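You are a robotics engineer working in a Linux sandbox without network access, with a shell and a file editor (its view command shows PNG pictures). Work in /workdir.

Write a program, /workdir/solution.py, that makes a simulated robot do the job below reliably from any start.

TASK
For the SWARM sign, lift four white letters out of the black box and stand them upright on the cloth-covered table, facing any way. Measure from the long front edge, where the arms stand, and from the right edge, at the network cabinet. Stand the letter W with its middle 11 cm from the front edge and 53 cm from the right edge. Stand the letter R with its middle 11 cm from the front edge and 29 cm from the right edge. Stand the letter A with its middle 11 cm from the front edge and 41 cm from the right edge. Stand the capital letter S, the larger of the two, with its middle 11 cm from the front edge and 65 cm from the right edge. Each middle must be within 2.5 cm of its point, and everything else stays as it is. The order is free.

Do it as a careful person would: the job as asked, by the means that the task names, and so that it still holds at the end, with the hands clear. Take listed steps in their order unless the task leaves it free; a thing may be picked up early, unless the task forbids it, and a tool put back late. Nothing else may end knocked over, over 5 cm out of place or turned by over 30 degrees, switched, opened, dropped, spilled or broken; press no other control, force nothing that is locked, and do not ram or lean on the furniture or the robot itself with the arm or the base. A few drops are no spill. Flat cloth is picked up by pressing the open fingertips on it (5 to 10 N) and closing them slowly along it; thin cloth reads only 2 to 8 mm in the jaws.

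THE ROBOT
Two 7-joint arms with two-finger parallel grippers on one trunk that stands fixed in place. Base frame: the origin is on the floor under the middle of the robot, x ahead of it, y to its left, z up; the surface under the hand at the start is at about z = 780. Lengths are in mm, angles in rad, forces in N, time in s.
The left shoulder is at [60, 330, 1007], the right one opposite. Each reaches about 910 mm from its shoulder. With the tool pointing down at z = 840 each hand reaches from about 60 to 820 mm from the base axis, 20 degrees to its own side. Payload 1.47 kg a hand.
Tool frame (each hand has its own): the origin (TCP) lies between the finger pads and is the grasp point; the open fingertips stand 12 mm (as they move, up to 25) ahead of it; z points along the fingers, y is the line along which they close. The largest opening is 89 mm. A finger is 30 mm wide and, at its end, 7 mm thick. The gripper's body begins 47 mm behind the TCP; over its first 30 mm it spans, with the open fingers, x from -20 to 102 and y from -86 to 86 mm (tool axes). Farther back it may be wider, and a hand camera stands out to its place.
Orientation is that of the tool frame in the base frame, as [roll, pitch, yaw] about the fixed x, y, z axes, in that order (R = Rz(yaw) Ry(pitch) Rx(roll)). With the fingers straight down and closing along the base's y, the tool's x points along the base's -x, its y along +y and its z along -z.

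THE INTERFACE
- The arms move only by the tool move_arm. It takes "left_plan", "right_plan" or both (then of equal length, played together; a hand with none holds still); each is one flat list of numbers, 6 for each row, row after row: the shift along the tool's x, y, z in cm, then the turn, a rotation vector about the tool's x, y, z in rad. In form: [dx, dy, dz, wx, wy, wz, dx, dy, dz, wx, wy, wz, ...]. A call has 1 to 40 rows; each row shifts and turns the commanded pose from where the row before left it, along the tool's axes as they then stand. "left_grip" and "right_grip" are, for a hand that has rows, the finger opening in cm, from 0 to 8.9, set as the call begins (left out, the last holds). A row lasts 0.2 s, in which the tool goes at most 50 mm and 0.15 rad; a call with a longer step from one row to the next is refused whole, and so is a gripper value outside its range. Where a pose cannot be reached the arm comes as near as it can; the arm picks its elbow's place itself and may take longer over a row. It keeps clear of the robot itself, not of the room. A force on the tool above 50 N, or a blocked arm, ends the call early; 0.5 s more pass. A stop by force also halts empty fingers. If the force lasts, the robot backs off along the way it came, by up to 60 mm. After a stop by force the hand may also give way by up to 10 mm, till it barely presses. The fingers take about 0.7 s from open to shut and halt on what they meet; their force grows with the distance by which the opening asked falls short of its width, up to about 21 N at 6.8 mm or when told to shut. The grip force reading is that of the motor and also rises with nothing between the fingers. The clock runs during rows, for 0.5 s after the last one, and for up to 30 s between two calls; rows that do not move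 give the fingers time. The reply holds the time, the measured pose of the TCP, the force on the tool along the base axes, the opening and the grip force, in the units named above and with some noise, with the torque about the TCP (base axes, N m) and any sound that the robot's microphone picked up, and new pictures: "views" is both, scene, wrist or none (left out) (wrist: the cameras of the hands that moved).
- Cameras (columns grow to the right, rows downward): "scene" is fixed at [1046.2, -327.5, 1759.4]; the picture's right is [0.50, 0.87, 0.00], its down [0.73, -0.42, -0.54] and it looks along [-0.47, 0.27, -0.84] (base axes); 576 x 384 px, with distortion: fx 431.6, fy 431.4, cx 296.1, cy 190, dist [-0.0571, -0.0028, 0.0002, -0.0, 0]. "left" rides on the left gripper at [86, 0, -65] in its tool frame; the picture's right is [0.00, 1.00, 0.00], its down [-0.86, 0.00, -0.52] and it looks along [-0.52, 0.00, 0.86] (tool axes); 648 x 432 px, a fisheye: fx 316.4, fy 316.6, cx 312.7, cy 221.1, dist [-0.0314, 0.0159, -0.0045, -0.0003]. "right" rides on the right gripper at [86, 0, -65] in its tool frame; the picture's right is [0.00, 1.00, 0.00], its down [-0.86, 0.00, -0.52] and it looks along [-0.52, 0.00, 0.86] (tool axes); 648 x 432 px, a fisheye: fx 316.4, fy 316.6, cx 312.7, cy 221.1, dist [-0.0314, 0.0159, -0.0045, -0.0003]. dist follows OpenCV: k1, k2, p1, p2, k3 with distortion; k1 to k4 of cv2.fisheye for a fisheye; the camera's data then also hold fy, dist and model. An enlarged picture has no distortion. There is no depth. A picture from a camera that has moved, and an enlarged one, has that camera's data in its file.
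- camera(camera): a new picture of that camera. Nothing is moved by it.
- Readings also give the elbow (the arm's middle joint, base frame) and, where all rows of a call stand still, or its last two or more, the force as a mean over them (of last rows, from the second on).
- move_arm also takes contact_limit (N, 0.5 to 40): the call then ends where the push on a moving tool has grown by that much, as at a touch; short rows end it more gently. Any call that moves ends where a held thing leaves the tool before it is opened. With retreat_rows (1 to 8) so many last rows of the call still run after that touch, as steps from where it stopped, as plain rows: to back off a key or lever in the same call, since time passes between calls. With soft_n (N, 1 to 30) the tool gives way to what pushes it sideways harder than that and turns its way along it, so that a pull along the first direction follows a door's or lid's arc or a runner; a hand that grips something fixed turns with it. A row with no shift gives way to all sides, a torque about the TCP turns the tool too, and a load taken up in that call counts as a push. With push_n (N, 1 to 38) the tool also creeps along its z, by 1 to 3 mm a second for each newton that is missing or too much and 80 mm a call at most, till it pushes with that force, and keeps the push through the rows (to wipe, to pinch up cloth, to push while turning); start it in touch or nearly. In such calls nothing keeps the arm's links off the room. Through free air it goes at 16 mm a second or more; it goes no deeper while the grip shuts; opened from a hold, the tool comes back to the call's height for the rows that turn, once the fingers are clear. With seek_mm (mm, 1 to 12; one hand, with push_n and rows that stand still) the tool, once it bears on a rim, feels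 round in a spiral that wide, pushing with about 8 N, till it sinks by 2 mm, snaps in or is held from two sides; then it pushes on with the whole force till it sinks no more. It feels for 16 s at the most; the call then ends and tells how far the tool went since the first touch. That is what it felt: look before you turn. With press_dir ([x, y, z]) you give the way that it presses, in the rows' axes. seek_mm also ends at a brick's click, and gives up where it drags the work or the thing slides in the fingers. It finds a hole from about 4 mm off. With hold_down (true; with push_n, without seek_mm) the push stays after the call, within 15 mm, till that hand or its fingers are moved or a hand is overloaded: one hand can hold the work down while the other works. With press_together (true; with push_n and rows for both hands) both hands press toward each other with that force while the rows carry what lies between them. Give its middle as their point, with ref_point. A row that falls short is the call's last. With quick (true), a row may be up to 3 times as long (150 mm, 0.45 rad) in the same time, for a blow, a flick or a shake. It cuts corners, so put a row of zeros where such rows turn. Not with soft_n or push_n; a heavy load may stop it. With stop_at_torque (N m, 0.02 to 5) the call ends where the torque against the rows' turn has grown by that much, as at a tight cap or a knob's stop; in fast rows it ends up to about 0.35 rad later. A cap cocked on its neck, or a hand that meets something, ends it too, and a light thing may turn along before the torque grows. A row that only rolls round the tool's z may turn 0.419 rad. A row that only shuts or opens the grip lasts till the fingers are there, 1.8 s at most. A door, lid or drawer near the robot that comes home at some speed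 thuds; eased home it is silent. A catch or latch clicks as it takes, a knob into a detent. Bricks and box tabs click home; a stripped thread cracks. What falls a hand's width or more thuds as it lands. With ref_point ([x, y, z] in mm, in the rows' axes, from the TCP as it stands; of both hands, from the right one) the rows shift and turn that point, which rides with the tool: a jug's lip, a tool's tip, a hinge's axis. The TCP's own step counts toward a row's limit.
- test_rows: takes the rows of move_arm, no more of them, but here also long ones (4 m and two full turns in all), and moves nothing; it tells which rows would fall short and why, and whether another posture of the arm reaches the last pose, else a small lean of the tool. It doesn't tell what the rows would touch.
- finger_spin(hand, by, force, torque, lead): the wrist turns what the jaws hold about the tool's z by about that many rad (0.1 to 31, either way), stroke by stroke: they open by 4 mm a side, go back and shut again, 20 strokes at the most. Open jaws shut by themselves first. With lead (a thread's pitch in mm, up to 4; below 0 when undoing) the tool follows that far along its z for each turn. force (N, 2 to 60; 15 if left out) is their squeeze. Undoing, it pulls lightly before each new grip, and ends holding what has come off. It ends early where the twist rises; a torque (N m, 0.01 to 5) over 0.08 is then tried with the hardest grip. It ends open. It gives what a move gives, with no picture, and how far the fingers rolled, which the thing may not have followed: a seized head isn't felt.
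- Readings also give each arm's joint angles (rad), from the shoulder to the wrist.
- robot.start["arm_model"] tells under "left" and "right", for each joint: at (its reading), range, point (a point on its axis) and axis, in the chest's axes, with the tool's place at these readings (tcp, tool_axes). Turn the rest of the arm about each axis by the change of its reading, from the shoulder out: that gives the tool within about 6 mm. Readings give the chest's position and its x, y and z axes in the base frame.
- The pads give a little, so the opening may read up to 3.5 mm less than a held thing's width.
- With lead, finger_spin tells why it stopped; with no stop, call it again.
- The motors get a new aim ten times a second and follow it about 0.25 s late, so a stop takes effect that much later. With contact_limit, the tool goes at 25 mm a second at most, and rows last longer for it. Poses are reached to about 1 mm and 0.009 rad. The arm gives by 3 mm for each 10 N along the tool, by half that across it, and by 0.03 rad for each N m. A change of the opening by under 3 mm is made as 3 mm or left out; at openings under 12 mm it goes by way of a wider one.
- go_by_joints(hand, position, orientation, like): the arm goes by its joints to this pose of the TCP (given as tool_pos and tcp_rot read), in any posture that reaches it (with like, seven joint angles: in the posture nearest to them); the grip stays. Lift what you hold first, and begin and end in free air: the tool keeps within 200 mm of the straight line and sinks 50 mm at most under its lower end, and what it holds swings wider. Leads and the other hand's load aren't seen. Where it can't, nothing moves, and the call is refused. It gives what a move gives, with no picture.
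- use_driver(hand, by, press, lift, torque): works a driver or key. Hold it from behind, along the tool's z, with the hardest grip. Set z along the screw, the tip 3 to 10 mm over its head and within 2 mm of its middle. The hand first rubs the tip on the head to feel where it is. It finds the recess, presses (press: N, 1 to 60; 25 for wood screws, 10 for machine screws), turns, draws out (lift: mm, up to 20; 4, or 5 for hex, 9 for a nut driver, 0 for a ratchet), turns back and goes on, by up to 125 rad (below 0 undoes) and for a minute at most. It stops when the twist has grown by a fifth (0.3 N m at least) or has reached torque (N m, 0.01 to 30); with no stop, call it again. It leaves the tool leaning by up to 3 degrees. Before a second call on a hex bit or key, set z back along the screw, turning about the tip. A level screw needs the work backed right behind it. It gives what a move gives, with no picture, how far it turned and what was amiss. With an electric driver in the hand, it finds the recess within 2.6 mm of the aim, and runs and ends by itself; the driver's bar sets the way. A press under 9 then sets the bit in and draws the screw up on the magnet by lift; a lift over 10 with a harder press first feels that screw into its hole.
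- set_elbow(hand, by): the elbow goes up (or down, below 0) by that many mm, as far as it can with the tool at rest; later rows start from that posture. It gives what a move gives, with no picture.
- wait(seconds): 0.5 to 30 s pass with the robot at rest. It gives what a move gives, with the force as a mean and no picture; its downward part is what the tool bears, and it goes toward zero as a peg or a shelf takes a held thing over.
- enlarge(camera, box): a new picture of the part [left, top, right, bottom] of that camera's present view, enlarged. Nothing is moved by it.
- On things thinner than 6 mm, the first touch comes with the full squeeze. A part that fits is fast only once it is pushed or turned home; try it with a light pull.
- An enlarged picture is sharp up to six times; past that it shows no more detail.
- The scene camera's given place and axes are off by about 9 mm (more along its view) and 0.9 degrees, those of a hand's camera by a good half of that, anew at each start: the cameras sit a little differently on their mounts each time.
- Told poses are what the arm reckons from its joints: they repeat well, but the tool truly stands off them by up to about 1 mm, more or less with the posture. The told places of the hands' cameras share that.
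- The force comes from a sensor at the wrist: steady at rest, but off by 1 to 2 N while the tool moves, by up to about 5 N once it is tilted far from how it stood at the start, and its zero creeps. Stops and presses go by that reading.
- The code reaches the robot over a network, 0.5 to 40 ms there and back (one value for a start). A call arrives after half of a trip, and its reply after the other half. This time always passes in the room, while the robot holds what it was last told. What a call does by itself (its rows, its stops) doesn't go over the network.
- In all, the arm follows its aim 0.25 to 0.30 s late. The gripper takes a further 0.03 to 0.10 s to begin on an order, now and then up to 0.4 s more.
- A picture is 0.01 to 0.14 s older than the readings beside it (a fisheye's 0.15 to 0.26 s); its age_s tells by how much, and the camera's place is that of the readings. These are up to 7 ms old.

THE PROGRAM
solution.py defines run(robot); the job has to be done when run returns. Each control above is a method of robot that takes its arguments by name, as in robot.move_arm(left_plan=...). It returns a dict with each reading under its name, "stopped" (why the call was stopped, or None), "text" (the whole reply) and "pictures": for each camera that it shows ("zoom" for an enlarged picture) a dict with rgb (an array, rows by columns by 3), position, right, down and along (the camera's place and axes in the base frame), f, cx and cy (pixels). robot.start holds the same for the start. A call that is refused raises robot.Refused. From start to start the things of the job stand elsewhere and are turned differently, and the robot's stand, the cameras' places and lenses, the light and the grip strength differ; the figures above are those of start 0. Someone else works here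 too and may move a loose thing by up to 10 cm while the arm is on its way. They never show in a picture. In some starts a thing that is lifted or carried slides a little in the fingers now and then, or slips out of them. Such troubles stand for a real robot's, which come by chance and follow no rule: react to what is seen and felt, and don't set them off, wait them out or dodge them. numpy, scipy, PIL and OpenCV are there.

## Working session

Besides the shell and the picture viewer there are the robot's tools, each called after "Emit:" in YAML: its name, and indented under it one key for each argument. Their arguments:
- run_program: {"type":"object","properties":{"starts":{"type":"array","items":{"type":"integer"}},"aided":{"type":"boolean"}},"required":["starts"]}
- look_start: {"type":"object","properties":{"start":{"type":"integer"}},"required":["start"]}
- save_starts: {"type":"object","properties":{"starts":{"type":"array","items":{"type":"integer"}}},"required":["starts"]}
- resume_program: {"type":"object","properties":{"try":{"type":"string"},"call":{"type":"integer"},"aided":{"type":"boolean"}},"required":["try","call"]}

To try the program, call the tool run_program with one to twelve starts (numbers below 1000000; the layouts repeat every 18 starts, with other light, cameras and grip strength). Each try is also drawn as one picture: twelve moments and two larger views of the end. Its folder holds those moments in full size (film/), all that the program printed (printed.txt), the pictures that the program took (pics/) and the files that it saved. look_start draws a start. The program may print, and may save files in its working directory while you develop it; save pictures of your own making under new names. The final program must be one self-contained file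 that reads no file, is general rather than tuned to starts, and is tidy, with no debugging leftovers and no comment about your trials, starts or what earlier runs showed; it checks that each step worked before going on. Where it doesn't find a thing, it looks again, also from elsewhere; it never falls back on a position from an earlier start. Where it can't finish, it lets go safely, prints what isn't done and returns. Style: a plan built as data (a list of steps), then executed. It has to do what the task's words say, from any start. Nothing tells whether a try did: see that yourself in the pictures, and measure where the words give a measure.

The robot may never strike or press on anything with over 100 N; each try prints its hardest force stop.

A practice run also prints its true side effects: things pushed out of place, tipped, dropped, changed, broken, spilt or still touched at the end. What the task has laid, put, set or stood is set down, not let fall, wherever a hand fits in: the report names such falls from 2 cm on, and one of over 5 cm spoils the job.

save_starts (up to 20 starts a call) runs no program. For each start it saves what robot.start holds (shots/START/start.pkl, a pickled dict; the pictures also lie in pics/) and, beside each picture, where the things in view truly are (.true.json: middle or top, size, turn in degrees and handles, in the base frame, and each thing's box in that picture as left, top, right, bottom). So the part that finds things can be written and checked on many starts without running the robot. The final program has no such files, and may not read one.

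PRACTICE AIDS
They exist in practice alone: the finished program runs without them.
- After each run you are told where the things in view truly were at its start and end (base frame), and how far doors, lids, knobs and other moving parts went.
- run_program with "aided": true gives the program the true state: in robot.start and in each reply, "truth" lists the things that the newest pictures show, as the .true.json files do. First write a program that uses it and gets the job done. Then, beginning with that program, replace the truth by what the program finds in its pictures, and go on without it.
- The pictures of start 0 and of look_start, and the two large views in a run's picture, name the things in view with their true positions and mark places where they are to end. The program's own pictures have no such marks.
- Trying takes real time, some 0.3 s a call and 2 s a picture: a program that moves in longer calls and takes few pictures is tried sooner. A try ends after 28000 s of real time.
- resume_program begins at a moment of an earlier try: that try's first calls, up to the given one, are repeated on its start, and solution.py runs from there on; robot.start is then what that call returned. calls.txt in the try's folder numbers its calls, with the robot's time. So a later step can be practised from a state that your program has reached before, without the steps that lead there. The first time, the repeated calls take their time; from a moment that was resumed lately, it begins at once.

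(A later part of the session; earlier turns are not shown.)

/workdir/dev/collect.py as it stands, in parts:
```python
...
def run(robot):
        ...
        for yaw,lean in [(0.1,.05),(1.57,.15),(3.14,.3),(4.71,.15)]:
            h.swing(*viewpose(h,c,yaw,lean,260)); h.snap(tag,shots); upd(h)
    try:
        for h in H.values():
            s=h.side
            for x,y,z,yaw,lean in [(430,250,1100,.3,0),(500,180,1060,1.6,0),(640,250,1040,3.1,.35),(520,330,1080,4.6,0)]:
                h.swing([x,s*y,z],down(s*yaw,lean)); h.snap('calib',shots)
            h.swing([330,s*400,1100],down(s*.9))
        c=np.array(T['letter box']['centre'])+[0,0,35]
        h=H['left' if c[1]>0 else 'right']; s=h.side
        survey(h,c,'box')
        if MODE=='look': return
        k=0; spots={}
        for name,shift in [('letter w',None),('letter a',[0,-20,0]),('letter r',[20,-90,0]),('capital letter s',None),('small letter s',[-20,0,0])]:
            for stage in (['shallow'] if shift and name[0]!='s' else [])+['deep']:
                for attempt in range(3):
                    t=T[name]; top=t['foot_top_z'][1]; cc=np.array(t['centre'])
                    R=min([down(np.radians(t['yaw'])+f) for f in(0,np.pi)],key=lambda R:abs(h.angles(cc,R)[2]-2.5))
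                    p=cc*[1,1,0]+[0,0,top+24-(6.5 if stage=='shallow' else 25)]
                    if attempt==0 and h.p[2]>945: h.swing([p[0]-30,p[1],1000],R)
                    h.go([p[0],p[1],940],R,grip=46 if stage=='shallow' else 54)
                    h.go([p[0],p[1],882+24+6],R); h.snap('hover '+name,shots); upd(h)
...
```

```bash
cd /workdir; python3 - <<'EOF'
import numpy as np
def f(p,c,sx,sy): return [(round((x-c[0])*sx,1),round((c[1]-y)*sy,1)) for x,y in p]
R=[(1397,111),(1650,111),(1685,117),(1720,134),(1748,165),(1761,195),(1764,222),(1758,260),(1738,295),(1705,322),(1670,334),(1783,513),(1640,513),(1546,349),(1522,349),(1522,513),(1397,513)]
Rh=[(1520,186),(1597,187),(1622,195),(1637,215),(1638,240),(1627,266),(1600,278),(1520,278)]
S=[(368,875),(479,865),(470,835),(452,803),(425,778),(390,760),(355,751),(285,751),(240,756),(200,772),(168,798),(149,830),(143,865),(149,900),(168,933),(200,957),(250,977),(335,1003),(362,1017),(372,1040),(364,1062),(340,1076),(292,1076),(256,1056),(246,1023),(130,1031),(137,1068),(158,1105),(192,1134),(228,1149),(262,1154),(360,1154),(410,1143),(450,1118),(478,1082),(489,1040),(482,1002),(458,968),(420,945),(370,927),(290,901),(263,885),(253,862),(260,841),(282,831),(327,830),(358,847)]
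print(f(R,(1590,312),57.2/386,60/402)); print(f(Rh,(1590,312),57.2/386,60/402)); print(f(S,(309.5,952.5),53/359,60/403))
EOF
mkdir -p src; cat > src/10_head.py <<'EOF'
"""Lifts the letters W, A, R and S out of their box and stands them in a row on the table.

Lengths are in mm and angles in rad. A pose is a 4 x 4 matrix in the base frame. A letter's own
axes are x across its face, y through its thickness and z up; its origin is its middle.
"""
import itertools
from collections import namedtuple

import cv2
import numpy as np
from scipy import ndimage
from scipy.optimize import least_squares
from scipy.spatial import ConvexHull
from scipy.spatial.transform import Rotation

# The job: where each letter's middle goes, from the table's front edge and its right edge.
GOALS = {"W": (110, 530), "A": (110, 410), "R": (110, 290), "S": (110, 650)}

# The shapes of the things. Letters are outlines (outer loop, then holes) with a thickness.
THICKNESS = 40.0
OUTLINES = {
    "W": [[(-38.1, 30), (-21.9, 30), (-16.1, -4.7), (-7.9, 30), (7.9, 30), (16.1, -4.7), (21.9, 30),
           (38.1, 30), (25.4, -30), (8.1, -30), (0, 6.2), (-8.1, -30), (-25.4, -30)]],
    "A": [[(-10.1, 30), (10.1, 30), (32, -30), (13.2, -30), (10.3, -19.8), (-10.3, -19.8),
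           (-13.2, -30), (-32, -30)],
          [(0, 15.6), (-7, -7.6), (7, -7.6)]],
    "R": [[(-28.6, 30), (8.9, 30), (14.1, 29.1), (19.3, 26.6), (23.4, 21.9), (25.3, 17.5), (25.8, 13.4),
           (24.9, 7.8), (21.9, 2.5), (17, -1.5), (11.9, -3.3), (28.6, -30), (7.4, -30), (-6.5, -5.5),
           (-10.1, -5.5), (-10.1, -30), (-28.6, -30)],
          [(-10.4, 18.8), (-10.4, 5.1), (1.5, 5.1), (5.5, 6.9), (7.1, 10.7), (7, 14.5), (4.7, 17.5),
           (1, 18.8)]],
    "S": [[(8.6, 11.5), (7.2, 15.7), (2.6, 18.2), (-4.1, 18.1), (-7.3, 16.6), (-8.3, 13.5), (-6.9, 10),
           (-2.9, 7.7), (8.9, 3.8), (16.3, 1.1), (21.9, -2.3), (25.5, -7.4), (26.5, -13), (24.9, -19.3),
           (20.7, -24.6), (14.8, -28.4), (7.5, -30), (-7, -30), (-12, -29.3), (-17.3, -27),
           (-22.4, -22.7), (-25.5, -17.2), (-26.5, -11.7), (-9.4, -10.5), (-7.9, -15.4), (-2.6, -18.4),
           (4.5, -18.4), (8, -16.3), (9.2, -13), (7.8, -9.6), (3.8, -7.5), (-8.8, -3.6), (-16.2, -0.7),
           (-20.9, 2.9), (-23.7, 7.8), (-24.6, 13), (-23.7, 18.2), (-20.9, 23), (-16.2, 26.9),
           (-10.3, 29.3), (-3.6, 30), (6.7, 30), (11.9, 28.7), (17.1, 26), (21, 22.3), (23.7, 17.5),
           (25, 13)]],
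}
OUTLINES["s"] = [0.72 * np.array(OUTLINES["S"][0])]
BOX_HALF = np.array([100.0, 67.0])      # half the rim's outer length and width
BOX_WALL = 6.0                          # the rim's width
BOX_BULGE = np.array([22.0, 6.0])       # how far the soft sides may stand out below the rim
BOX_FLOOR, BOX_RIM = 42.0, 94.0         # heights over the table

# The robot.
TABLE_HEIGHT = 780.0                    # roughly; it is felt for
WIDE_OPEN = 88.0
ARM_LENGTH = 636.0                      # from shoulder to wrist, a little short of stretched
X, Y, Z = np.eye(3)
DOWN = np.diag([-1.0, 1.0, -1.0])       # the tool pointing down, its camera looking ahead


# ---------------------------------------------------------------------------------- geometry

def turn(vector):
    return Rotation.from_rotvec(vector).as_matrix()


def turn_vector(matrix):
    return Rotation.from_matrix(matrix[:3, :3]).as_rotvec()


def pose(position=(0, 0, 0), axes=np.eye(3)):
    result = np.eye(4)
    result[:3, :3], result[:3, 3] = axes, position
    return result


def inverse(frame):
    return pose(-frame[:3, :3].T @ frame[:3, 3], frame[:3, :3].T)


def moved(frame, shift=(0, 0, 0), rotation=None):
    """The pose shifted, and turned about its own origin, in the base's axes."""
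    axes = frame[:3, :3] if rotation is None else turn(rotation) @ frame[:3, :3]
    return pose(frame[:3, 3] + shift, axes)


def to_base(frame, points):
    return points @ frame[:3, :3].T + frame[:3, 3]


def to_local(frame, points):
    return (points - frame[:3, 3]) @ frame[:3, :3]


def unit(vectors):
    return vectors / np.maximum(np.linalg.norm(vectors, axis=-1, keepdims=True), 1e-9)


def swing_between(start, end):
    """The shortest turn that takes one direction to another."""
    axis = np.cross(start, end)
    return unit(axis) * np.arctan2(np.linalg.norm(axis), start @ end)


def grid(*axes):
    return np.stack(np.meshgrid(*axes, indexing="ij"), -1).reshape(-1, len(axes))


def along(start, end, step):
    """Points spread evenly over a line, clear of its ends."""
    count = max(1, round(np.linalg.norm(end - start) / step))
    return start + np.outer((np.arange(count) + 0.5) / count, end - start)


def outside(excesses):
    """Signed distance to a body, from the signed distances to its mutually square bounds."""
    excesses = np.stack(excesses)
    return np.linalg.norm(np.maximum(excesses, 0), axis=0) + np.minimum(excesses.max(0), 0)


def fingertip(opening):
    """How far the fingertips stand ahead of the TCP: the fingers swing on 55 mm links."""
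    return np.sqrt(55.0 ** 2 - (opening / 2 - 9) ** 2) - 30


def gripper_blocks(opening):
    """The gripper as blocks (low corner, high corner) in the tool's frame; the pads come first."""
    tip, inner = fingertip(opening), opening / 2
    finger = [((-15, inner, tip - 40), (15, inner + 7.5, tip)),
              ((-9, inner + 7.5, tip - 40), (9, inner + 14, tip - 8)),
              ((-16, inner, tip - 50), (16, inner + 21, tip - 39)),
              ((-16, inner - 8, tip - 66), (16, inner + 35, tip - 50)),
              ((-12, 45, -92), (12, inner / 2 + 65, tip - 66))]
    blocks = []
    for (x0, y0, z0), (x1, y1, z1) in finger:
        blocks += [((x0, y0, z0), (x1, y1, z1)), ((x0, -y1, z0), (x1, -y0, z1))]
    blocks += [((-22, -51, -80), (22, 51, -47)), ((-40, -53, -170), (40, 53, -80)),
               ((40, -20, -105), (104, 20, -50)), ((-55, -55, -300), (55, 55, -170))]
    return np.array(blocks, float)


EOF
cat > src/20_shapes.py <<'EOF'
# ------------------------------------------------------------------------------------ shapes

class Edges(namedtuple("Edges", "points tangents first second sharp")):
    """Points on a body's edges, with the edge's direction and the normals of its two faces."""

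    @classmethod
    def of(cls, lines, step):
        rows = [(point, unit(end - start), first, second, sharp)
                for start, end, first, second, sharp in lines for point in along(start, end, step)]
        return cls(*map(np.array, zip(*rows)))

    def shown(self, eye):
        """Those that make a line in a picture taken from there: creases and the silhouette."""
        sight = eye - self.points
        first, second = (sight * self.first).sum(1) > 0, (sight * self.second).sum(1) > 0
        return np.where(self.sharp, first | second, first != second)


class Letter:
    CELL, REACH = 0.25, 60.0        # the raster that holds the distance to the outline

    def __init__(self, loops):
        loops = [np.array(loop, float) for loop in loops]
        size = int(2 * self.REACH / self.CELL) + 1
        filled = np.zeros((size, size), np.uint8)
        cv2.fillPoly(filled, [np.round((loop[:, ::-1] + self.REACH) / self.CELL).astype(np.int32)
                              for loop in loops])
        self.field = self.CELL * (ndimage.distance_transform_edt(1 - filled)
                                  - ndimage.distance_transform_edt(filled) + filled)
        weight = np.array(ndimage.center_of_mass(filled)) * self.CELL - self.REACH
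        self.balance = np.array([weight[0], 0, weight[1]])
        lines, skin, half = [], [], Y * THICKNESS / 2
        for loop in loops:
            corners = np.insert(loop, 1, 0, axis=1)
            following = np.roll(corners, -1, 0)
            normals = unit(np.cross(following - corners, Y))
            for start, end, normal, before in zip(corners, following, normals, np.roll(normals, 1, 0)):
                lines += [(start + side * half, end + side * half, normal, side * Y, True) for side in (1, -1)]
                lines.append((start - half, start + half, normal, before, normal @ before < 0.75))
                skin += [point + depth * half for point in [start, *along(start, end, 6)]
                         for depth in np.linspace(-1, 1, 5)]
        self.edges = Edges.of(lines, 3)
        self.skin = np.array(skin)
        self.half_size = np.abs(self.skin).max(0)
        self.rests = self._rests(loops[0], weight)

    @staticmethod
    def _rests(outline, weight):
        """The ways it can lie on a level surface at height 0, upright first."""
        rests = [pose(Z * THICKNESS / 2, turn(X * side * np.pi / 2)) for side in (1, -1)]
        hull = ConvexHull(outline)
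        for ends, (out_x, out_z, offset) in zip(outline[hull.simplices], hull.equations):
            margins = (ends - weight) @ (-out_z, out_x)
            if margins.min() < -4 and margins.max() > 4:
                rests.append(pose(-Z * offset, turn(Y * np.arctan2(out_x, -out_z))))
        return sorted(rests, key=lambda rest: -rest[2, 2])

    def distance(self, points):
        cells = (points[..., ::2] + self.REACH) / self.CELL
        inner = np.clip(np.round(cells), 0, len(self.field) - 1).astype(int)
        flat = self.field[inner[..., 0], inner[..., 1]] + self.CELL * np.abs(cells - inner).max(-1)
        return outside([flat, np.abs(points[..., 1]) - THICKNESS / 2])


class Box:
    """The open box. Its origin is on the table under the middle of the rim."""

    def __init__(self):
        corners = np.array([(1, 1), (-1, 1), (-1, -1), (1, -1)]) * BOX_HALF
        corners = np.insert(corners, 2, BOX_RIM - BOX_WALL / 2, axis=1)
        lines = []
        for start, end in zip(corners, np.roll(corners, -1, 0)):
            way = unit(end - start)
            lines.append((start + 6 * way, end - 6 * way, Z, np.cross(way, Z), False))
        self.edges = Edges.of(lines, 3)
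        self.half_size = np.array([*BOX_HALF, BOX_RIM])
        self.rests = [pose()]

    @staticmethod
    def distance(points):
        x, y, z = np.abs(points[..., 0]), np.abs(points[..., 1]), points[..., 2]
        sag = np.clip(1 - z / BOX_RIM, 0, 1)
        body = outside([x - BOX_HALF[0] - sag * BOX_BULGE[0], y - BOX_HALF[1] - sag * BOX_BULGE[1], z - BOX_RIM])
        hollow = outside([x - BOX_HALF[0] + BOX_WALL, y - BOX_HALF[1] + BOX_WALL, BOX_FLOOR - z])
        return np.maximum(body, -hollow)


SHAPES = {name: Letter(loops) for name, loops in OUTLINES.items()}
LETTERS = list(SHAPES)
SHAPES["box"] = Box()


def ray_spans(low, high, starts, steps):
    """For rays start + t * step, the range of t within 0 to 1 that lies in a block."""
    steps = np.where(np.abs(steps) < 1e-9, 1e-9, steps)
    near, far = (low - starts) / steps, (high - starts) / steps
    return np.maximum(np.minimum(near, far).max(-1), 0), np.minimum(np.maximum(near, far).min(-1), 1)


def hidden(points, eye, things):
    """Which points the things (name: pose) hide from the eye."""
    result = np.zeros(len(points), bool)
    for name, frame in things.items():
        shape, starts = SHAPES[name], to_local(frame, points)
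        steps = to_local(frame, eye) - starts
        enter, leave = ray_spans(-shape.half_size, shape.half_size, starts, steps)
        rays = np.flatnonzero((enter < leave) & ~result)
        shares = np.linspace(enter[rays], leave[rays], 24)[..., None]
        result[rays] = (shape.distance(starts[rays] + shares * steps[rays]) < -0.3).any(0)
    return result


EOF
cat > src/30_view.py <<'EOF'
# ---------------------------------------------------------------------------------- pictures

class View:
    """One picture of a hand's fisheye camera, with the lines that it shows."""
    SLOTS = 8       # lines are sorted into so many directions

    def __init__(self, picture, tool, opening, mount):
        self.picture, self.tool, self.opening, self.mount = picture, tool, opening, mount
        axes = np.column_stack([picture[key] for key in ("right", "down", "along")])
        self.told = pose(picture["position"], Rotation.from_matrix(axes).as_matrix())
        self.grey = picture["rgb"].astype(np.float32).mean(2)
        self.smooth = cv2.GaussianBlur(self.grey, (0, 0), 1.0)
        self._find_lines()

    def _find_lines(self):
        """For each direction and pixel: the nearest point of a line in that direction, and its distance."""
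        slope_x, slope_y = (cv2.Sobel(self.smooth, cv2.CV_32F, *order) / 8 for order in ((1, 0), (0, 1)))
        slope = np.hypot(slope_x, slope_y)
        noise = np.median(slope[self.smooth > 8])
        lines = cv2.Canny(np.int16(slope_x * 64), np.int16(slope_y * 64),
                          64 * (1.6 * noise + 0.7), 64 * (3 * noise + 1.5), L2gradient=True) > 0
        rows, columns = np.nonzero(lines)
        normals = unit(np.column_stack([slope_x[lines], slope_y[lines]]))
        before, at, after = (self.sample(slope, np.column_stack([columns, rows]) + k * normals) for k in (-1, 0, 1))
        peak = np.clip((before - after) / np.minimum(2 * (before - 2 * at + after), -1e-6), -0.6, 0.6)
        points = np.column_stack([columns, rows]) + peak[:, None] * normals
        directions = np.arctan2(normals[:, 1], normals[:, 0]) / np.pi * self.SLOTS
        self.nearest, self.gap = [], []
        for slot in range(self.SLOTS):
            alike = np.abs((directions - slot + self.SLOTS / 2) % self.SLOTS - self.SLOTS / 2) < 1.1
            blank, places = np.ones(lines.shape, bool), np.zeros((*lines.shape, 2), np.float32)
            blank[rows[alike], columns[alike]] = False
            places[rows[alike], columns[alike]] = points[alike]
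            gap, source = ndimage.distance_transform_edt(blank, return_indices=True)
            self.nearest.append(places[source[0], source[1]])
            self.gap.append(gap.astype(np.float32))
        self.nearest, self.gap = np.array(self.nearest), np.array(self.gap)

    @staticmethod
    def sample(image, pixels):
        return ndimage.map_coordinates(image, [pixels[..., 1], pixels[..., 0]], order=1, mode="nearest")

    @property
    def camera(self):
        """The camera's true pose. The mount's error is shared by all views of one hand."""
        return self.told @ pose(self.mount[:3], turn(self.mount[3:]))

    def project(self, points, camera=None):
        lens = self.picture
        local = to_local((self.camera if camera is None else camera).astype(points.dtype), points)
        radius = np.hypot(local[..., 0], local[..., 1]) + 1e-6
        angle = np.arctan2(radius, local[..., 2])
        k1, k2, k3, k4 = map(float, lens["dist"][:4])
        square = np.minimum(angle, 1.3) ** 2
        scale = angle * (1 + square * (k1 + square * (k2 + square * (k3 + square * k4)))) / radius
        return np.stack([lens["cx"] + lens["f"] * scale * local[..., 0],
                         lens["cy"] + lens["fy"] * scale * local[..., 1]], -1)

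    def within(self, pixels):
        """Which pixels lie in the picture and in the lens's circle."""
        x, y = pixels[..., 0], pixels[..., 1]
        height, width = self.grey.shape
        radius = np.hypot(x - self.picture["cx"], y - self.picture["cy"])
        return (x > 2) & (x < width - 3) & (y > 2) & (y < height - 3) & (radius < 1.02 * self.picture["f"])

    def open_to(self, points):
        """Which points are in the picture and not behind the gripper."""
        starts = to_local(self.tool, points)
        steps = to_local(self.tool, self.camera[:3, 3]) - starts
        clear = self.within(self.project(points))
        for low, high in gripper_blocks(self.opening)[:-2]:
            enter, leave = ray_spans(low - 0.5, high + 0.5, starts, steps)
            clear &= enter >= leave
        return clear

    def line_cells(self, points, tangents):
        """Where pieces of edge appear: pixels, normals in the picture, and indices into gap and nearest."""
        pixels = self.project(points)
        ways = self.project(points + tangents) - pixels
        normals = np.stack([-ways[..., 1], ways[..., 0]], -1)
        slots = np.round(np.arctan2(normals[..., 1], normals[..., 0]) / np.pi * self.SLOTS).astype(int)
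        height, width = self.grey.shape
        cells = (slots % self.SLOTS, np.clip(pixels[..., 1] + 0.5, 0, height - 1).astype(int),
                 np.clip(pixels[..., 0] + 0.5, 0, width - 1).astype(int))
        return pixels, normals, cells

    def map_of(self, points):
        """The log brightness at a lattice of points, and which of them are in view."""
        pixels = self.project(points).astype(np.float32)
        values = cv2.remap(self.smooth, pixels[..., 0], pixels[..., 1], cv2.INTER_LINEAR)
        return np.log(values + 8), self.open_to(points.reshape(-1, 3)).reshape(values.shape)


def lattice(xs, ys, height):
    return grid(xs, ys, [height]).reshape(len(xs), len(ys), 3)


def calibrate(views, table):
    """Corrects the mount of one hand's camera, so that its views agree on the mottling of the cloth."""
    mount, cell, half = views[0].mount, 2.0, 18
    middle = np.mean([view.told[:3, 3] for view in views], 0)
    points = lattice(*(np.arange(-420, 420, cell) + middle[k] for k in (0, 1)), table)

    def landing(camera, rays):
        rays = rays @ camera[:3, :3].T
        return camera[:2, 3] + rays[:, :2] * (table - camera[2, 3]) / rays[:, 2:]

    def misses(error):
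        fix = pose(error[:3], turn(error[3:]))
        gaps = [landing(a.told @ fix, rays_a) - landing(b.told @ fix, rays_b) for a, b, rays_a, rays_b in pairs]
        return np.concatenate([np.concatenate(gaps).ravel(), error / (30, 30, 30, 0.06, 0.06, 0.06)])

    for slack in (18, 3):
        maps, pairs, reach = [], [], half + slack
        for view in views:
            level, seen = view.map_of(points)
            step = np.hypot(*np.gradient(cv2.GaussianBlur(level, (0, 0), 1.5)))
            plain = ndimage.minimum_filter(seen & (step < 0.05), 2 * half + 9)
            maps.append((view, cv2.GaussianBlur(level, (0, 0), 1.2) - cv2.GaussianBlur(level, (0, 0), 6), plain))
        spots = grid(*[np.arange(reach, len(points) - reach, 12)] * 2)
        for (a, map_a, plain_a), (b, map_b, plain_b) in itertools.combinations(maps, 2):
            found = []
            for i, j in spots[(plain_a & plain_b)[tuple(spots.T)]]:
                likeness = cv2.matchTemplate(map_b[i - reach:i + reach + 1, j - reach:j + reach + 1],
                                             map_a[i - half:i + half + 1, j - half:j + half + 1], cv2.TM_CCOEFF_NORMED)
                p, q = np.unravel_index(likeness.argmax(), likeness.shape)
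                if likeness[p, q] > 0.6 and 0 < min(p, q) and max(p, q) < 2 * slack:
                    peaks = [(low - high) / (2 * (low - 2 * top + high) - 1e-9)
                             for low, top, high in (likeness[p - 1:p + 2, q], likeness[p, q - 1:q + 2])]
                    found.append((points[i, j], points[i, j] + cell * np.array([*(np.add((p, q), peaks) - slack), 0])))
            if found:
                found = np.array(found)
                pairs.append((a, b, to_local(a.camera, found[:, 0]), to_local(b.camera, found[:, 1])))
        if sum(len(pair[2]) for pair in pairs) < 40:
            return False
        for tolerance in (3.0, 0.7):
            mount[:] = least_squares(misses, mount, loss="cauchy", f_scale=tolerance,
                                     x_scale=(1, 1, 1, 0.003, 0.003, 0.003)).x
    return np.median(np.abs(misses(mount))) < 1.0


EOF
cat > src/40_fit.py <<'EOF'
# ---------------------------------------------------------------------------- finding things

def visible_edges(name, frame, others, view):
    """The points and directions, in the thing's own frame, of the edges that this view should show."""
    edges, eye = SHAPES[name].edges, view.camera[:3, 3]
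    chosen = np.flatnonzero(edges.shown(to_local(frame, eye)))
    points = to_base(frame, edges.points[chosen])
    lifted = points + unit(edges.first[chosen] + edges.second[chosen]) @ frame[:3, :3].T * 0.3
    slant = np.abs((unit(eye - points) * (edges.tangents[chosen] @ frame[:3, :3].T)).sum(1))
    keep = view.open_to(points) & (slant < 0.93) & ~hidden(lifted, eye, {**others, name: frame})
    return edges.points[chosen[keep]], edges.tangents[chosen[keep]]


def edge_misses(frame, points, tangents, view):
    """How far, in pixels, each edge point is from a like line: across the edge, and in all."""
    pixels, normals, cells = view.line_cells(to_base(frame, points), tangents @ frame[:3, :3].T)
    normals, offsets = unit(normals), view.nearest[cells] - pixels
    across = (offsets * normals).sum(1)
    return across, np.hypot(across, np.maximum(np.sqrt(np.maximum((offsets ** 2).sum(1) - across ** 2, 0)) - 1, 0)), normals


def fit(name, frame, others, views, free=False, tolerances=(4, 2, 1)):
    """Draws a pose onto the lines in the views. Unless free, it only slides and turns on the level.

    Returns the pose and the share of its edges that the views show."""
    freedoms = [0, 1, 2, 3, 4, 5] if free else [0, 1, 5]
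    damping = np.diag(np.array([0.5, 0.5, 0.5, 400, 400, 400])[freedoms])
    for tolerance in tolerances:
        edges = [(view, *visible_edges(name, frame, others, view)) for view in views]
        edges = [entry for entry in edges if len(entry[1])]
        if not edges:
            return frame, 0.0
        for _ in range(3):
            normal, pull = damping.copy(), 0
            for view, points, tangents in edges:
                across, total, normals = edge_misses(frame, points, tangents, view)
                places = to_base(frame, points)
                pixels = view.project(places + np.array([0 * X, X, Y, Z])[:, None])
                push = ((pixels[1:] - pixels[0]) * normals).sum(2).T
                effect = np.hstack([push, np.cross(places - frame[:3, 3], push)])[:, freedoms]
                weights = 1 / (1 + (total / tolerance) ** 2) ** 2
                normal += effect.T @ (effect * weights[:, None])
                pull = pull + effect.T @ (weights * across)
            change = np.zeros(6)
            change[freedoms] = np.linalg.solve(normal, pull)
            frame = moved(frame, change[:3], change[3:])
    totals = np.concatenate([edge_misses(frame, points, tangents, view)[1] for view, points, tangents in edges])
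    return frame, np.exp(-(totals / 1.5) ** 2 / 2).sum() / (len(totals) + 10)


EOF
cat > dev/lib.py <<'EOF'
import glob,pickle,time,sys
src=''.join(open(f).read() for f in sorted(glob.glob('/workdir/src/*.py')))
exec(compile(src,'solution','exec'))
NAMES={'letter w':'W','letter a':'A','letter r':'R','capital letter s':'S','small letter s':'s','letter box':'box'}
def load(run):
    S=pickle.load(open(f'/workdir/runs/{run}/shots.pkl','rb')); M={'left':np.zeros(6),'right':np.zeros(6)}
    for s in S: s['mk']=(lambda s=s: View(s['pic'],pose(s['p'],s['R']),s['opening'],M[s['hand']]))
    return S,M
def truth(tr):
    out={}
    for t in tr:
        if t['name'] in NAMES:
            n=NAMES[t['name']]; out[n]=pose(t['centre'],turn(Z*np.radians(t['yaw'])))
            if n=='box': out[n]=moved(out[n],(0,10,-47))
    return out
def draw(view,things,scale=2,lines=False):
    im=cv2.resize((255*(view.picture['rgb'][:,:,::-1]/255.)**.6).astype(np.uint8),None,fx=scale,fy=scale,interpolation=cv2.INTER_CUBIC)
    if lines:
        r,c=np.nonzero(view.gap.min(0)==0); im[(r*scale+scale//2).astype(int),(c*scale+scale//2).astype(int)]=(255,0,0)
    for n,f in things.items():
        p,t=visible_edges(n,f,{k:v for k,v in things.items() if k!=n},view)
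        if not len(p): continue
        tot=edge_misses(f,p,t,view)[1]
        for u,e in zip(view.project(to_base(f,p)),tot): cv2.circle(im,tuple(((u+.5)*scale*16-8).astype(int)),18,(0,200,0) if e<1.5 else (0,0,255),-1,cv2.LINE_AA,4)
        u=view.project(f[:3,3]); cv2.putText(im,n,tuple((u*scale).astype(int)),0,.8,(255,0,255),2)
    return im
def tile(ims,n):
    ims=list(ims)
    while len(ims)%n: ims.append(ims[0]*0)
    return np.vstack([np.hstack(ims[i:i+n]) for i in range(0,len(ims),n)])
np.set_printoptions(precision=2,suppress=True,linewidth=170)
EOF
cat > dev/t1.py <<'EOF'
from lib import *
print({n:len(SHAPES[n].rests) for n in LETTERS},{n:len(SHAPES[n].edges.points) for n in SHAPES})
for run in ['008_start6','008_start4','008_start7','008_start16','008_start13','008_start2','007_start10']:
    S,M=load(run); t0=time.time()
    ok=[calibrate([s['mk']() for s in S if s['tag']=='calib' and s['hand']==h],780) for h in M]
    B=[s for s in S if s['tag']=='box']; V=[s['mk']() for s in B]; T=truth(B[0]['truth'])
    m=M[B[0]['hand']]; print(run,ok,m[:3],np.degrees(m[3:]),round(time.time()-t0,1))
    F=dict(T); out=[]
    for n in T:
        f,sc=fit(n,T[n],{k:v for k,v in F.items() if k!=n},V,free=n!='box'); F[n]=f
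        out.append(f"{n} {f[:3,3]-T[n][:3,3]} {np.degrees(turn_vector(f@inverse(T[n]))).round(1)} {sc:.2f}")
    print('   '+' | '.join(out[:3])+'\n   '+' | '.join(out[3:]))
    if run=='008_start6': cv2.imwrite('/tmp/a.png',tile([draw(v,F,3,True)[100:1000,450:1400] for v in V],2))
EOF
cd dev; python3 t1.py
```

```text
[(-28.6, 30.0), (8.9, 30.0), (14.1, 29.1), (19.3, 26.6), (23.4, 21.9), (25.3, 17.5), (25.8, 13.4), (24.9, 7.8), (21.9, 2.5), (17.0, -1.5), (11.9, -3.3), (28.6, -30.0), (7.4, -30.0), (-6.5, -5.5), (-10.1, -5.5), (-10.1, -30.0), (-28.6, -30.0)]
[(-10.4, 18.8), (1.0, 18.7), (4.7, 17.5), (7.0, 14.5), (7.1, 10.7), (5.5, 6.9), (1.5, 5.1), (-10.4, 5.1)]
[(8.6, 11.5), (25.0, 13.0), (23.7, 17.5), (21.0, 22.3), (17.1, 26.0), (11.9, 28.7), (6.7, 30.0), (-3.6, 30.0), (-10.3, 29.3), (-16.2, 26.9), (-20.9, 23.0), (-23.7, 18.2), (-24.6, 13.0), (-23.7, 7.8), (-20.9, 2.9), (-16.2, -0.7), (-8.8, -3.6), (3.8, -7.5), (7.8, -9.6), (9.2, -13.0), (8.0, -16.3), (4.5, -18.4), (-2.6, -18.4), (-7.9, -15.4), (-9.4, -10.5), (-26.5, -11.7), (-25.5, -17.2), (-22.4, -22.7), (-17.3, -27.0), (-12.0, -29.3), (-7.0, -30.0), (7.5, -30.0), (14.8, -28.4), (20.7, -24.6), (24.9, -19.3), (26.5, -13.0), (25.5, -7.4), (21.9, -2.3), (16.3, 1.1), (8.9, 3.8), (-2.9, 7.7), (-6.9, 10.0), (-8.3, 13.5), (-7.3, 16.6), (-4.1, 18.1), (2.6, 18.2), (7.2, 15.7)]Traceback (most recent call last):
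  File "/workdir/dev/t1.py", line 1, in <module>
    from lib import *
  File "/workdir/dev/lib.py", line 3, in <module>
    exec(compile(src,'solution','exec'))
    ~~~~^^^^^^^^^^^^^^^^^^^^^^^^^^^^^^^^
  File "solution", line 223, in <module>
  File "solution", line 161, in __init__
cv2.error: OpenCV(4.12.0) :-1: error: (-5:Bad argument) in function 'fillPoly'
> Overload resolution failed:
>  - fillPoly() missing required argument 'color' (pos 3)
>  - fillPoly() missing required argument 'color' (pos 3)
```

View /tmp/a.png

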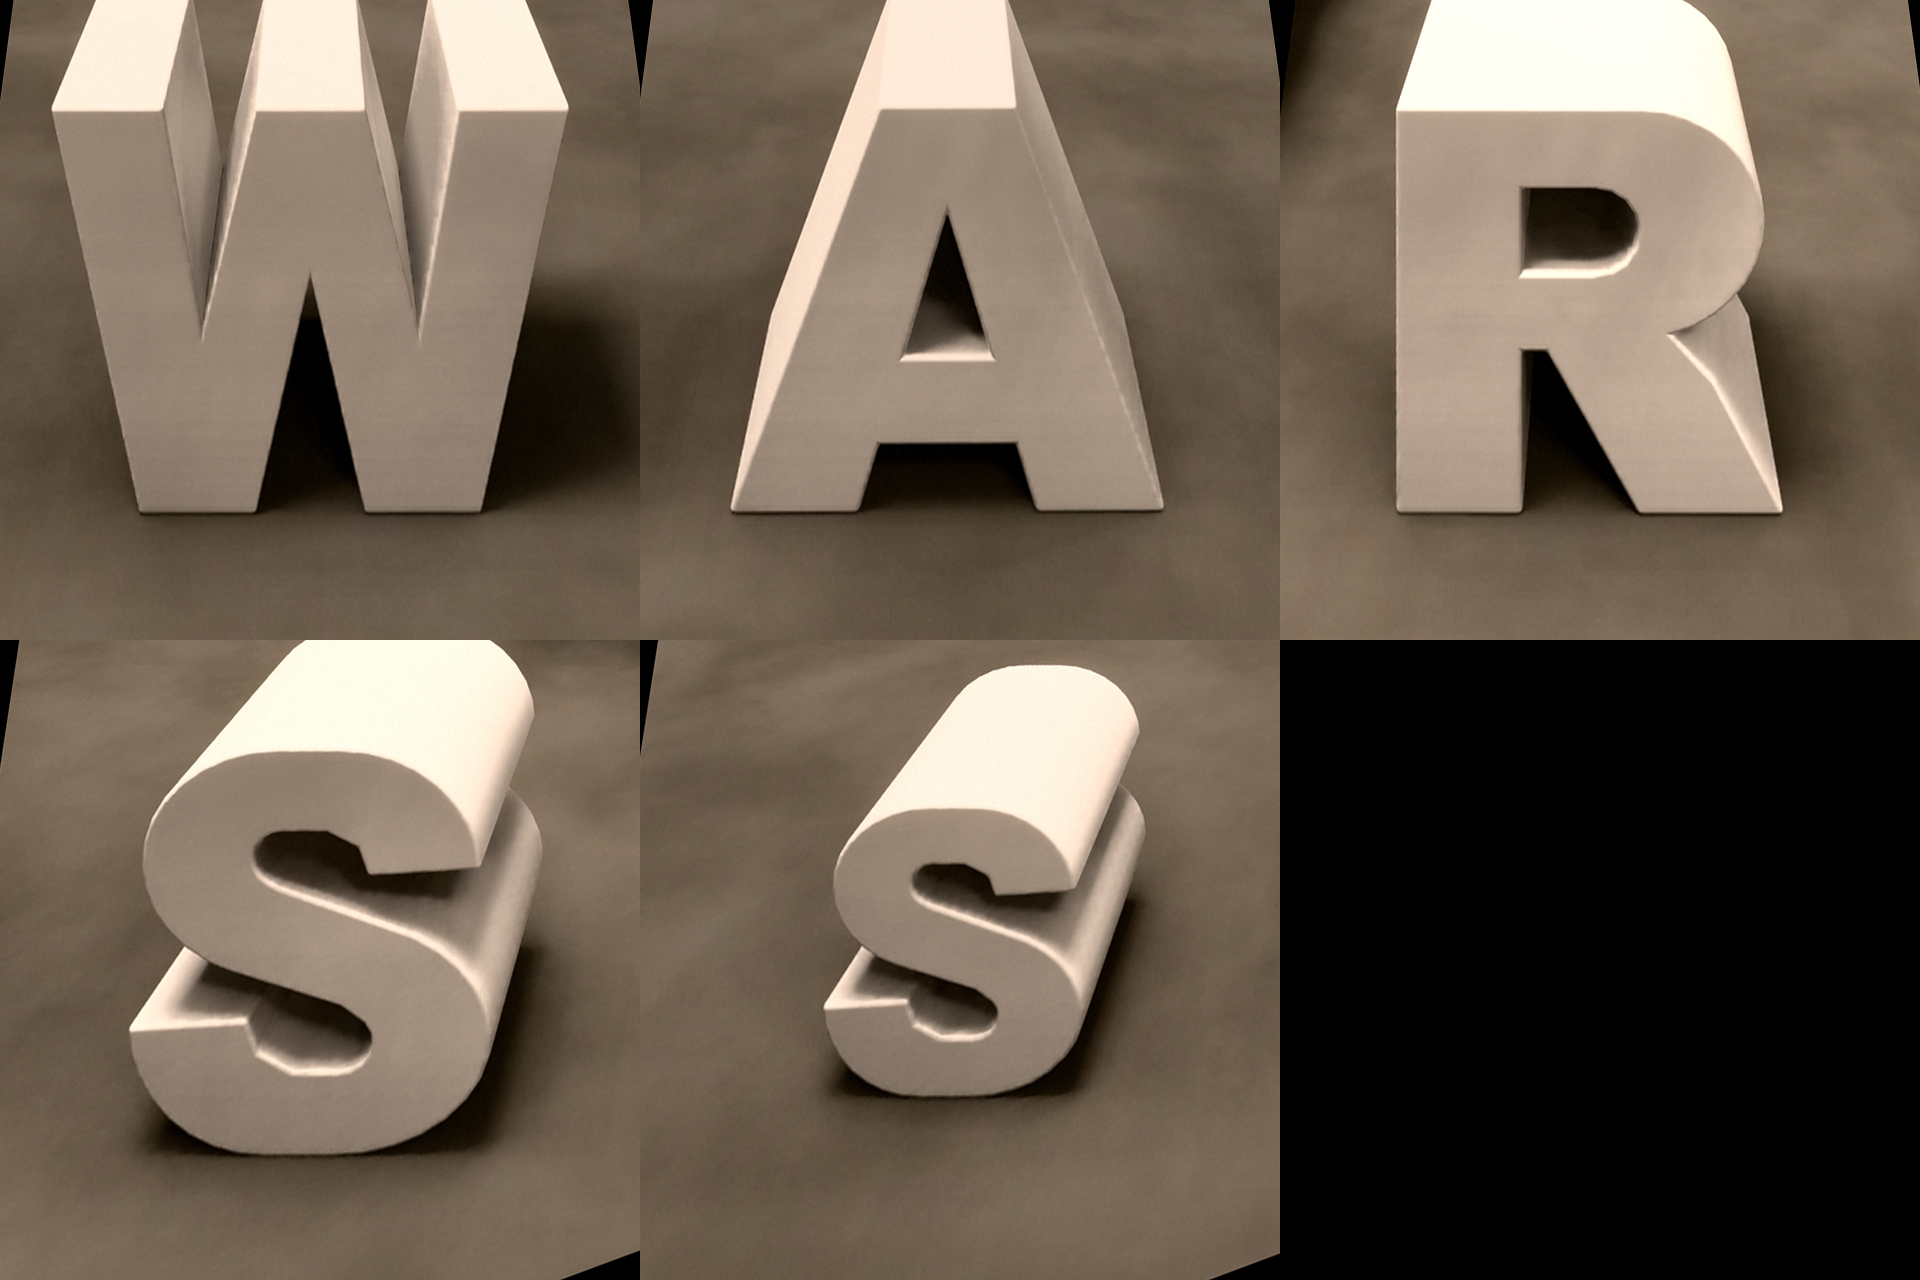

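```bash
cd /workdir && ls -la . src dev runs | head -120 && wc -l src/*.py dev/*.py
```

```text
.:
total 40
drwxr-xr-x  8 agent agent 4096 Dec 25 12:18 .
drwxr-xr-x 22 root  root  4096 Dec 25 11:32 ..
drwxr-xr-x  2 agent agent 4096 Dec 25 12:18 dev
drwxr-xr-x  2 agent agent 4096 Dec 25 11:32 pics
drwxr-xr-x 27 agent agent 4096 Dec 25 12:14 runs
drwxr-xr-x 20 agent agent 4096 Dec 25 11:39 shots
-rw-r--r--  1 agent agent 7443 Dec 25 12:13 solution.py
drwxr-xr-x  2 agent agent 4096 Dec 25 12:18 src
drwxr-xr-x  3 agent agent 4096 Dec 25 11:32 start0

dev:
total 44
drwxr-xr-x 2 agent agent 4096 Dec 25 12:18 .
drwxr-xr-x 8 agent agent 4096 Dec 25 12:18 ..
-rw-r--r-- 1 agent agent 8148 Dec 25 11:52 aided.py
-rw-r--r-- 1 agent agent 2069 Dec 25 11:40 base.py
-rw-r--r-- 1 agent agent 4307 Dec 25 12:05 collect.py
-rw-r--r-- 1 agent agent  738 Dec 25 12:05 geo.py
-rw-r--r-- 1 agent agent 1707 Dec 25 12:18 lib.py
-rw-r--r-- 1 agent agent 3124 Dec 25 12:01 motion.py
-rw-r--r-- 1 agent agent  933 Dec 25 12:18 t1.py

runs:
total 108
drwxr-xr-x 27 agent agent 4096 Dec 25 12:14 .
drwxr-xr-x  8 agent agent 4096 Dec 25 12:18 ..
drwxr-xr-x  4 agent agent 4096 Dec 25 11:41 002_start7
drwxr-xr-x  4 agent agent 4096 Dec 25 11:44 003_start3
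drwxr-xr-x  4 agent agent 4096 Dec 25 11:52 004_start3
drwxr-xr-x  4 agent agent 4096 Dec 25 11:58 005_start0
drwxr-xr-x  4 agent agent 4096 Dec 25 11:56 005_start1
drwxr-xr-x  4 agent agent 4096 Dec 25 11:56 005_start10
drwxr-xr-x  4 agent agent 4096 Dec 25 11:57 005_start11
drwxr-xr-x  4 agent agent 4096 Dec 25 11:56 005_start12
drwxr-xr-x  4 agent agent 4096 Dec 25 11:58 005_start2
drwxr-xr-x  4 agent agent 4096 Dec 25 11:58 005_start4
drwxr-xr-x  4 agent agent 4096 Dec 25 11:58 005_start5
drwxr-xr-x  4 agent agent 4096 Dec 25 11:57 005_start6
drwxr-xr-x  4 agent agent 4096 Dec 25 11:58 005_start7
drwxr-xr-x  4 agent agent 4096 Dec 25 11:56 005_start8
drwxr-xr-x  4 agent agent 4096 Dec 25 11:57 005_start9
drwxr-xr-x  4 agent agent 4096 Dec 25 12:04 006_start4
drwxr-xr-x  4 agent agent 4096 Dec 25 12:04 006_start6
drwxr-xr-x  4 agent agent 4096 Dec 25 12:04 006_start7
drwxr-xr-x  4 agent agent 4096 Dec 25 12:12 007_start10
drwxr-xr-x  4 agent agent 4096 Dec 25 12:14 008_start13
drwxr-xr-x  4 agent agent 4096 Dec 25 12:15 008_start16
drwxr-xr-x  4 agent agent 4096 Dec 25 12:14 008_start2
drwxr-xr-x  4 agent agent 4096 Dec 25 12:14 008_start4
drwxr-xr-x  4 agent agent 4096 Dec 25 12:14 008_start6
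drwxr-xr-x  4 agent agent 4096 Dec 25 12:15 008_start7

src:
total 36
drwxr-xr-x 2 agent agent 4096 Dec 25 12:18 .
drwxr-xr-x 8 agent agent 4096 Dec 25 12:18 ..
-rw-r--r-- 1 agent agent 5770 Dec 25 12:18 10_head.py
-rw-r--r-- 1 agent agent 5516 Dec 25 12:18 20_shapes.py
-rw-r--r-- 1 agent agent 7953 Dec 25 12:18 30_view.py
-rw-r--r-- 1 agent agent 2887 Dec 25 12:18 40_fit.py
  135 src/10_head.py
  112 src/20_shapes.py
  141 src/30_view.py
   50 src/40_fit.py
  158 dev/aided.py
   41 dev/base.py
   73 dev/collect.py
   15 dev/geo.py
   31 dev/lib.py
   53 dev/motion.py
   13 dev/t1.py
  822 total
```

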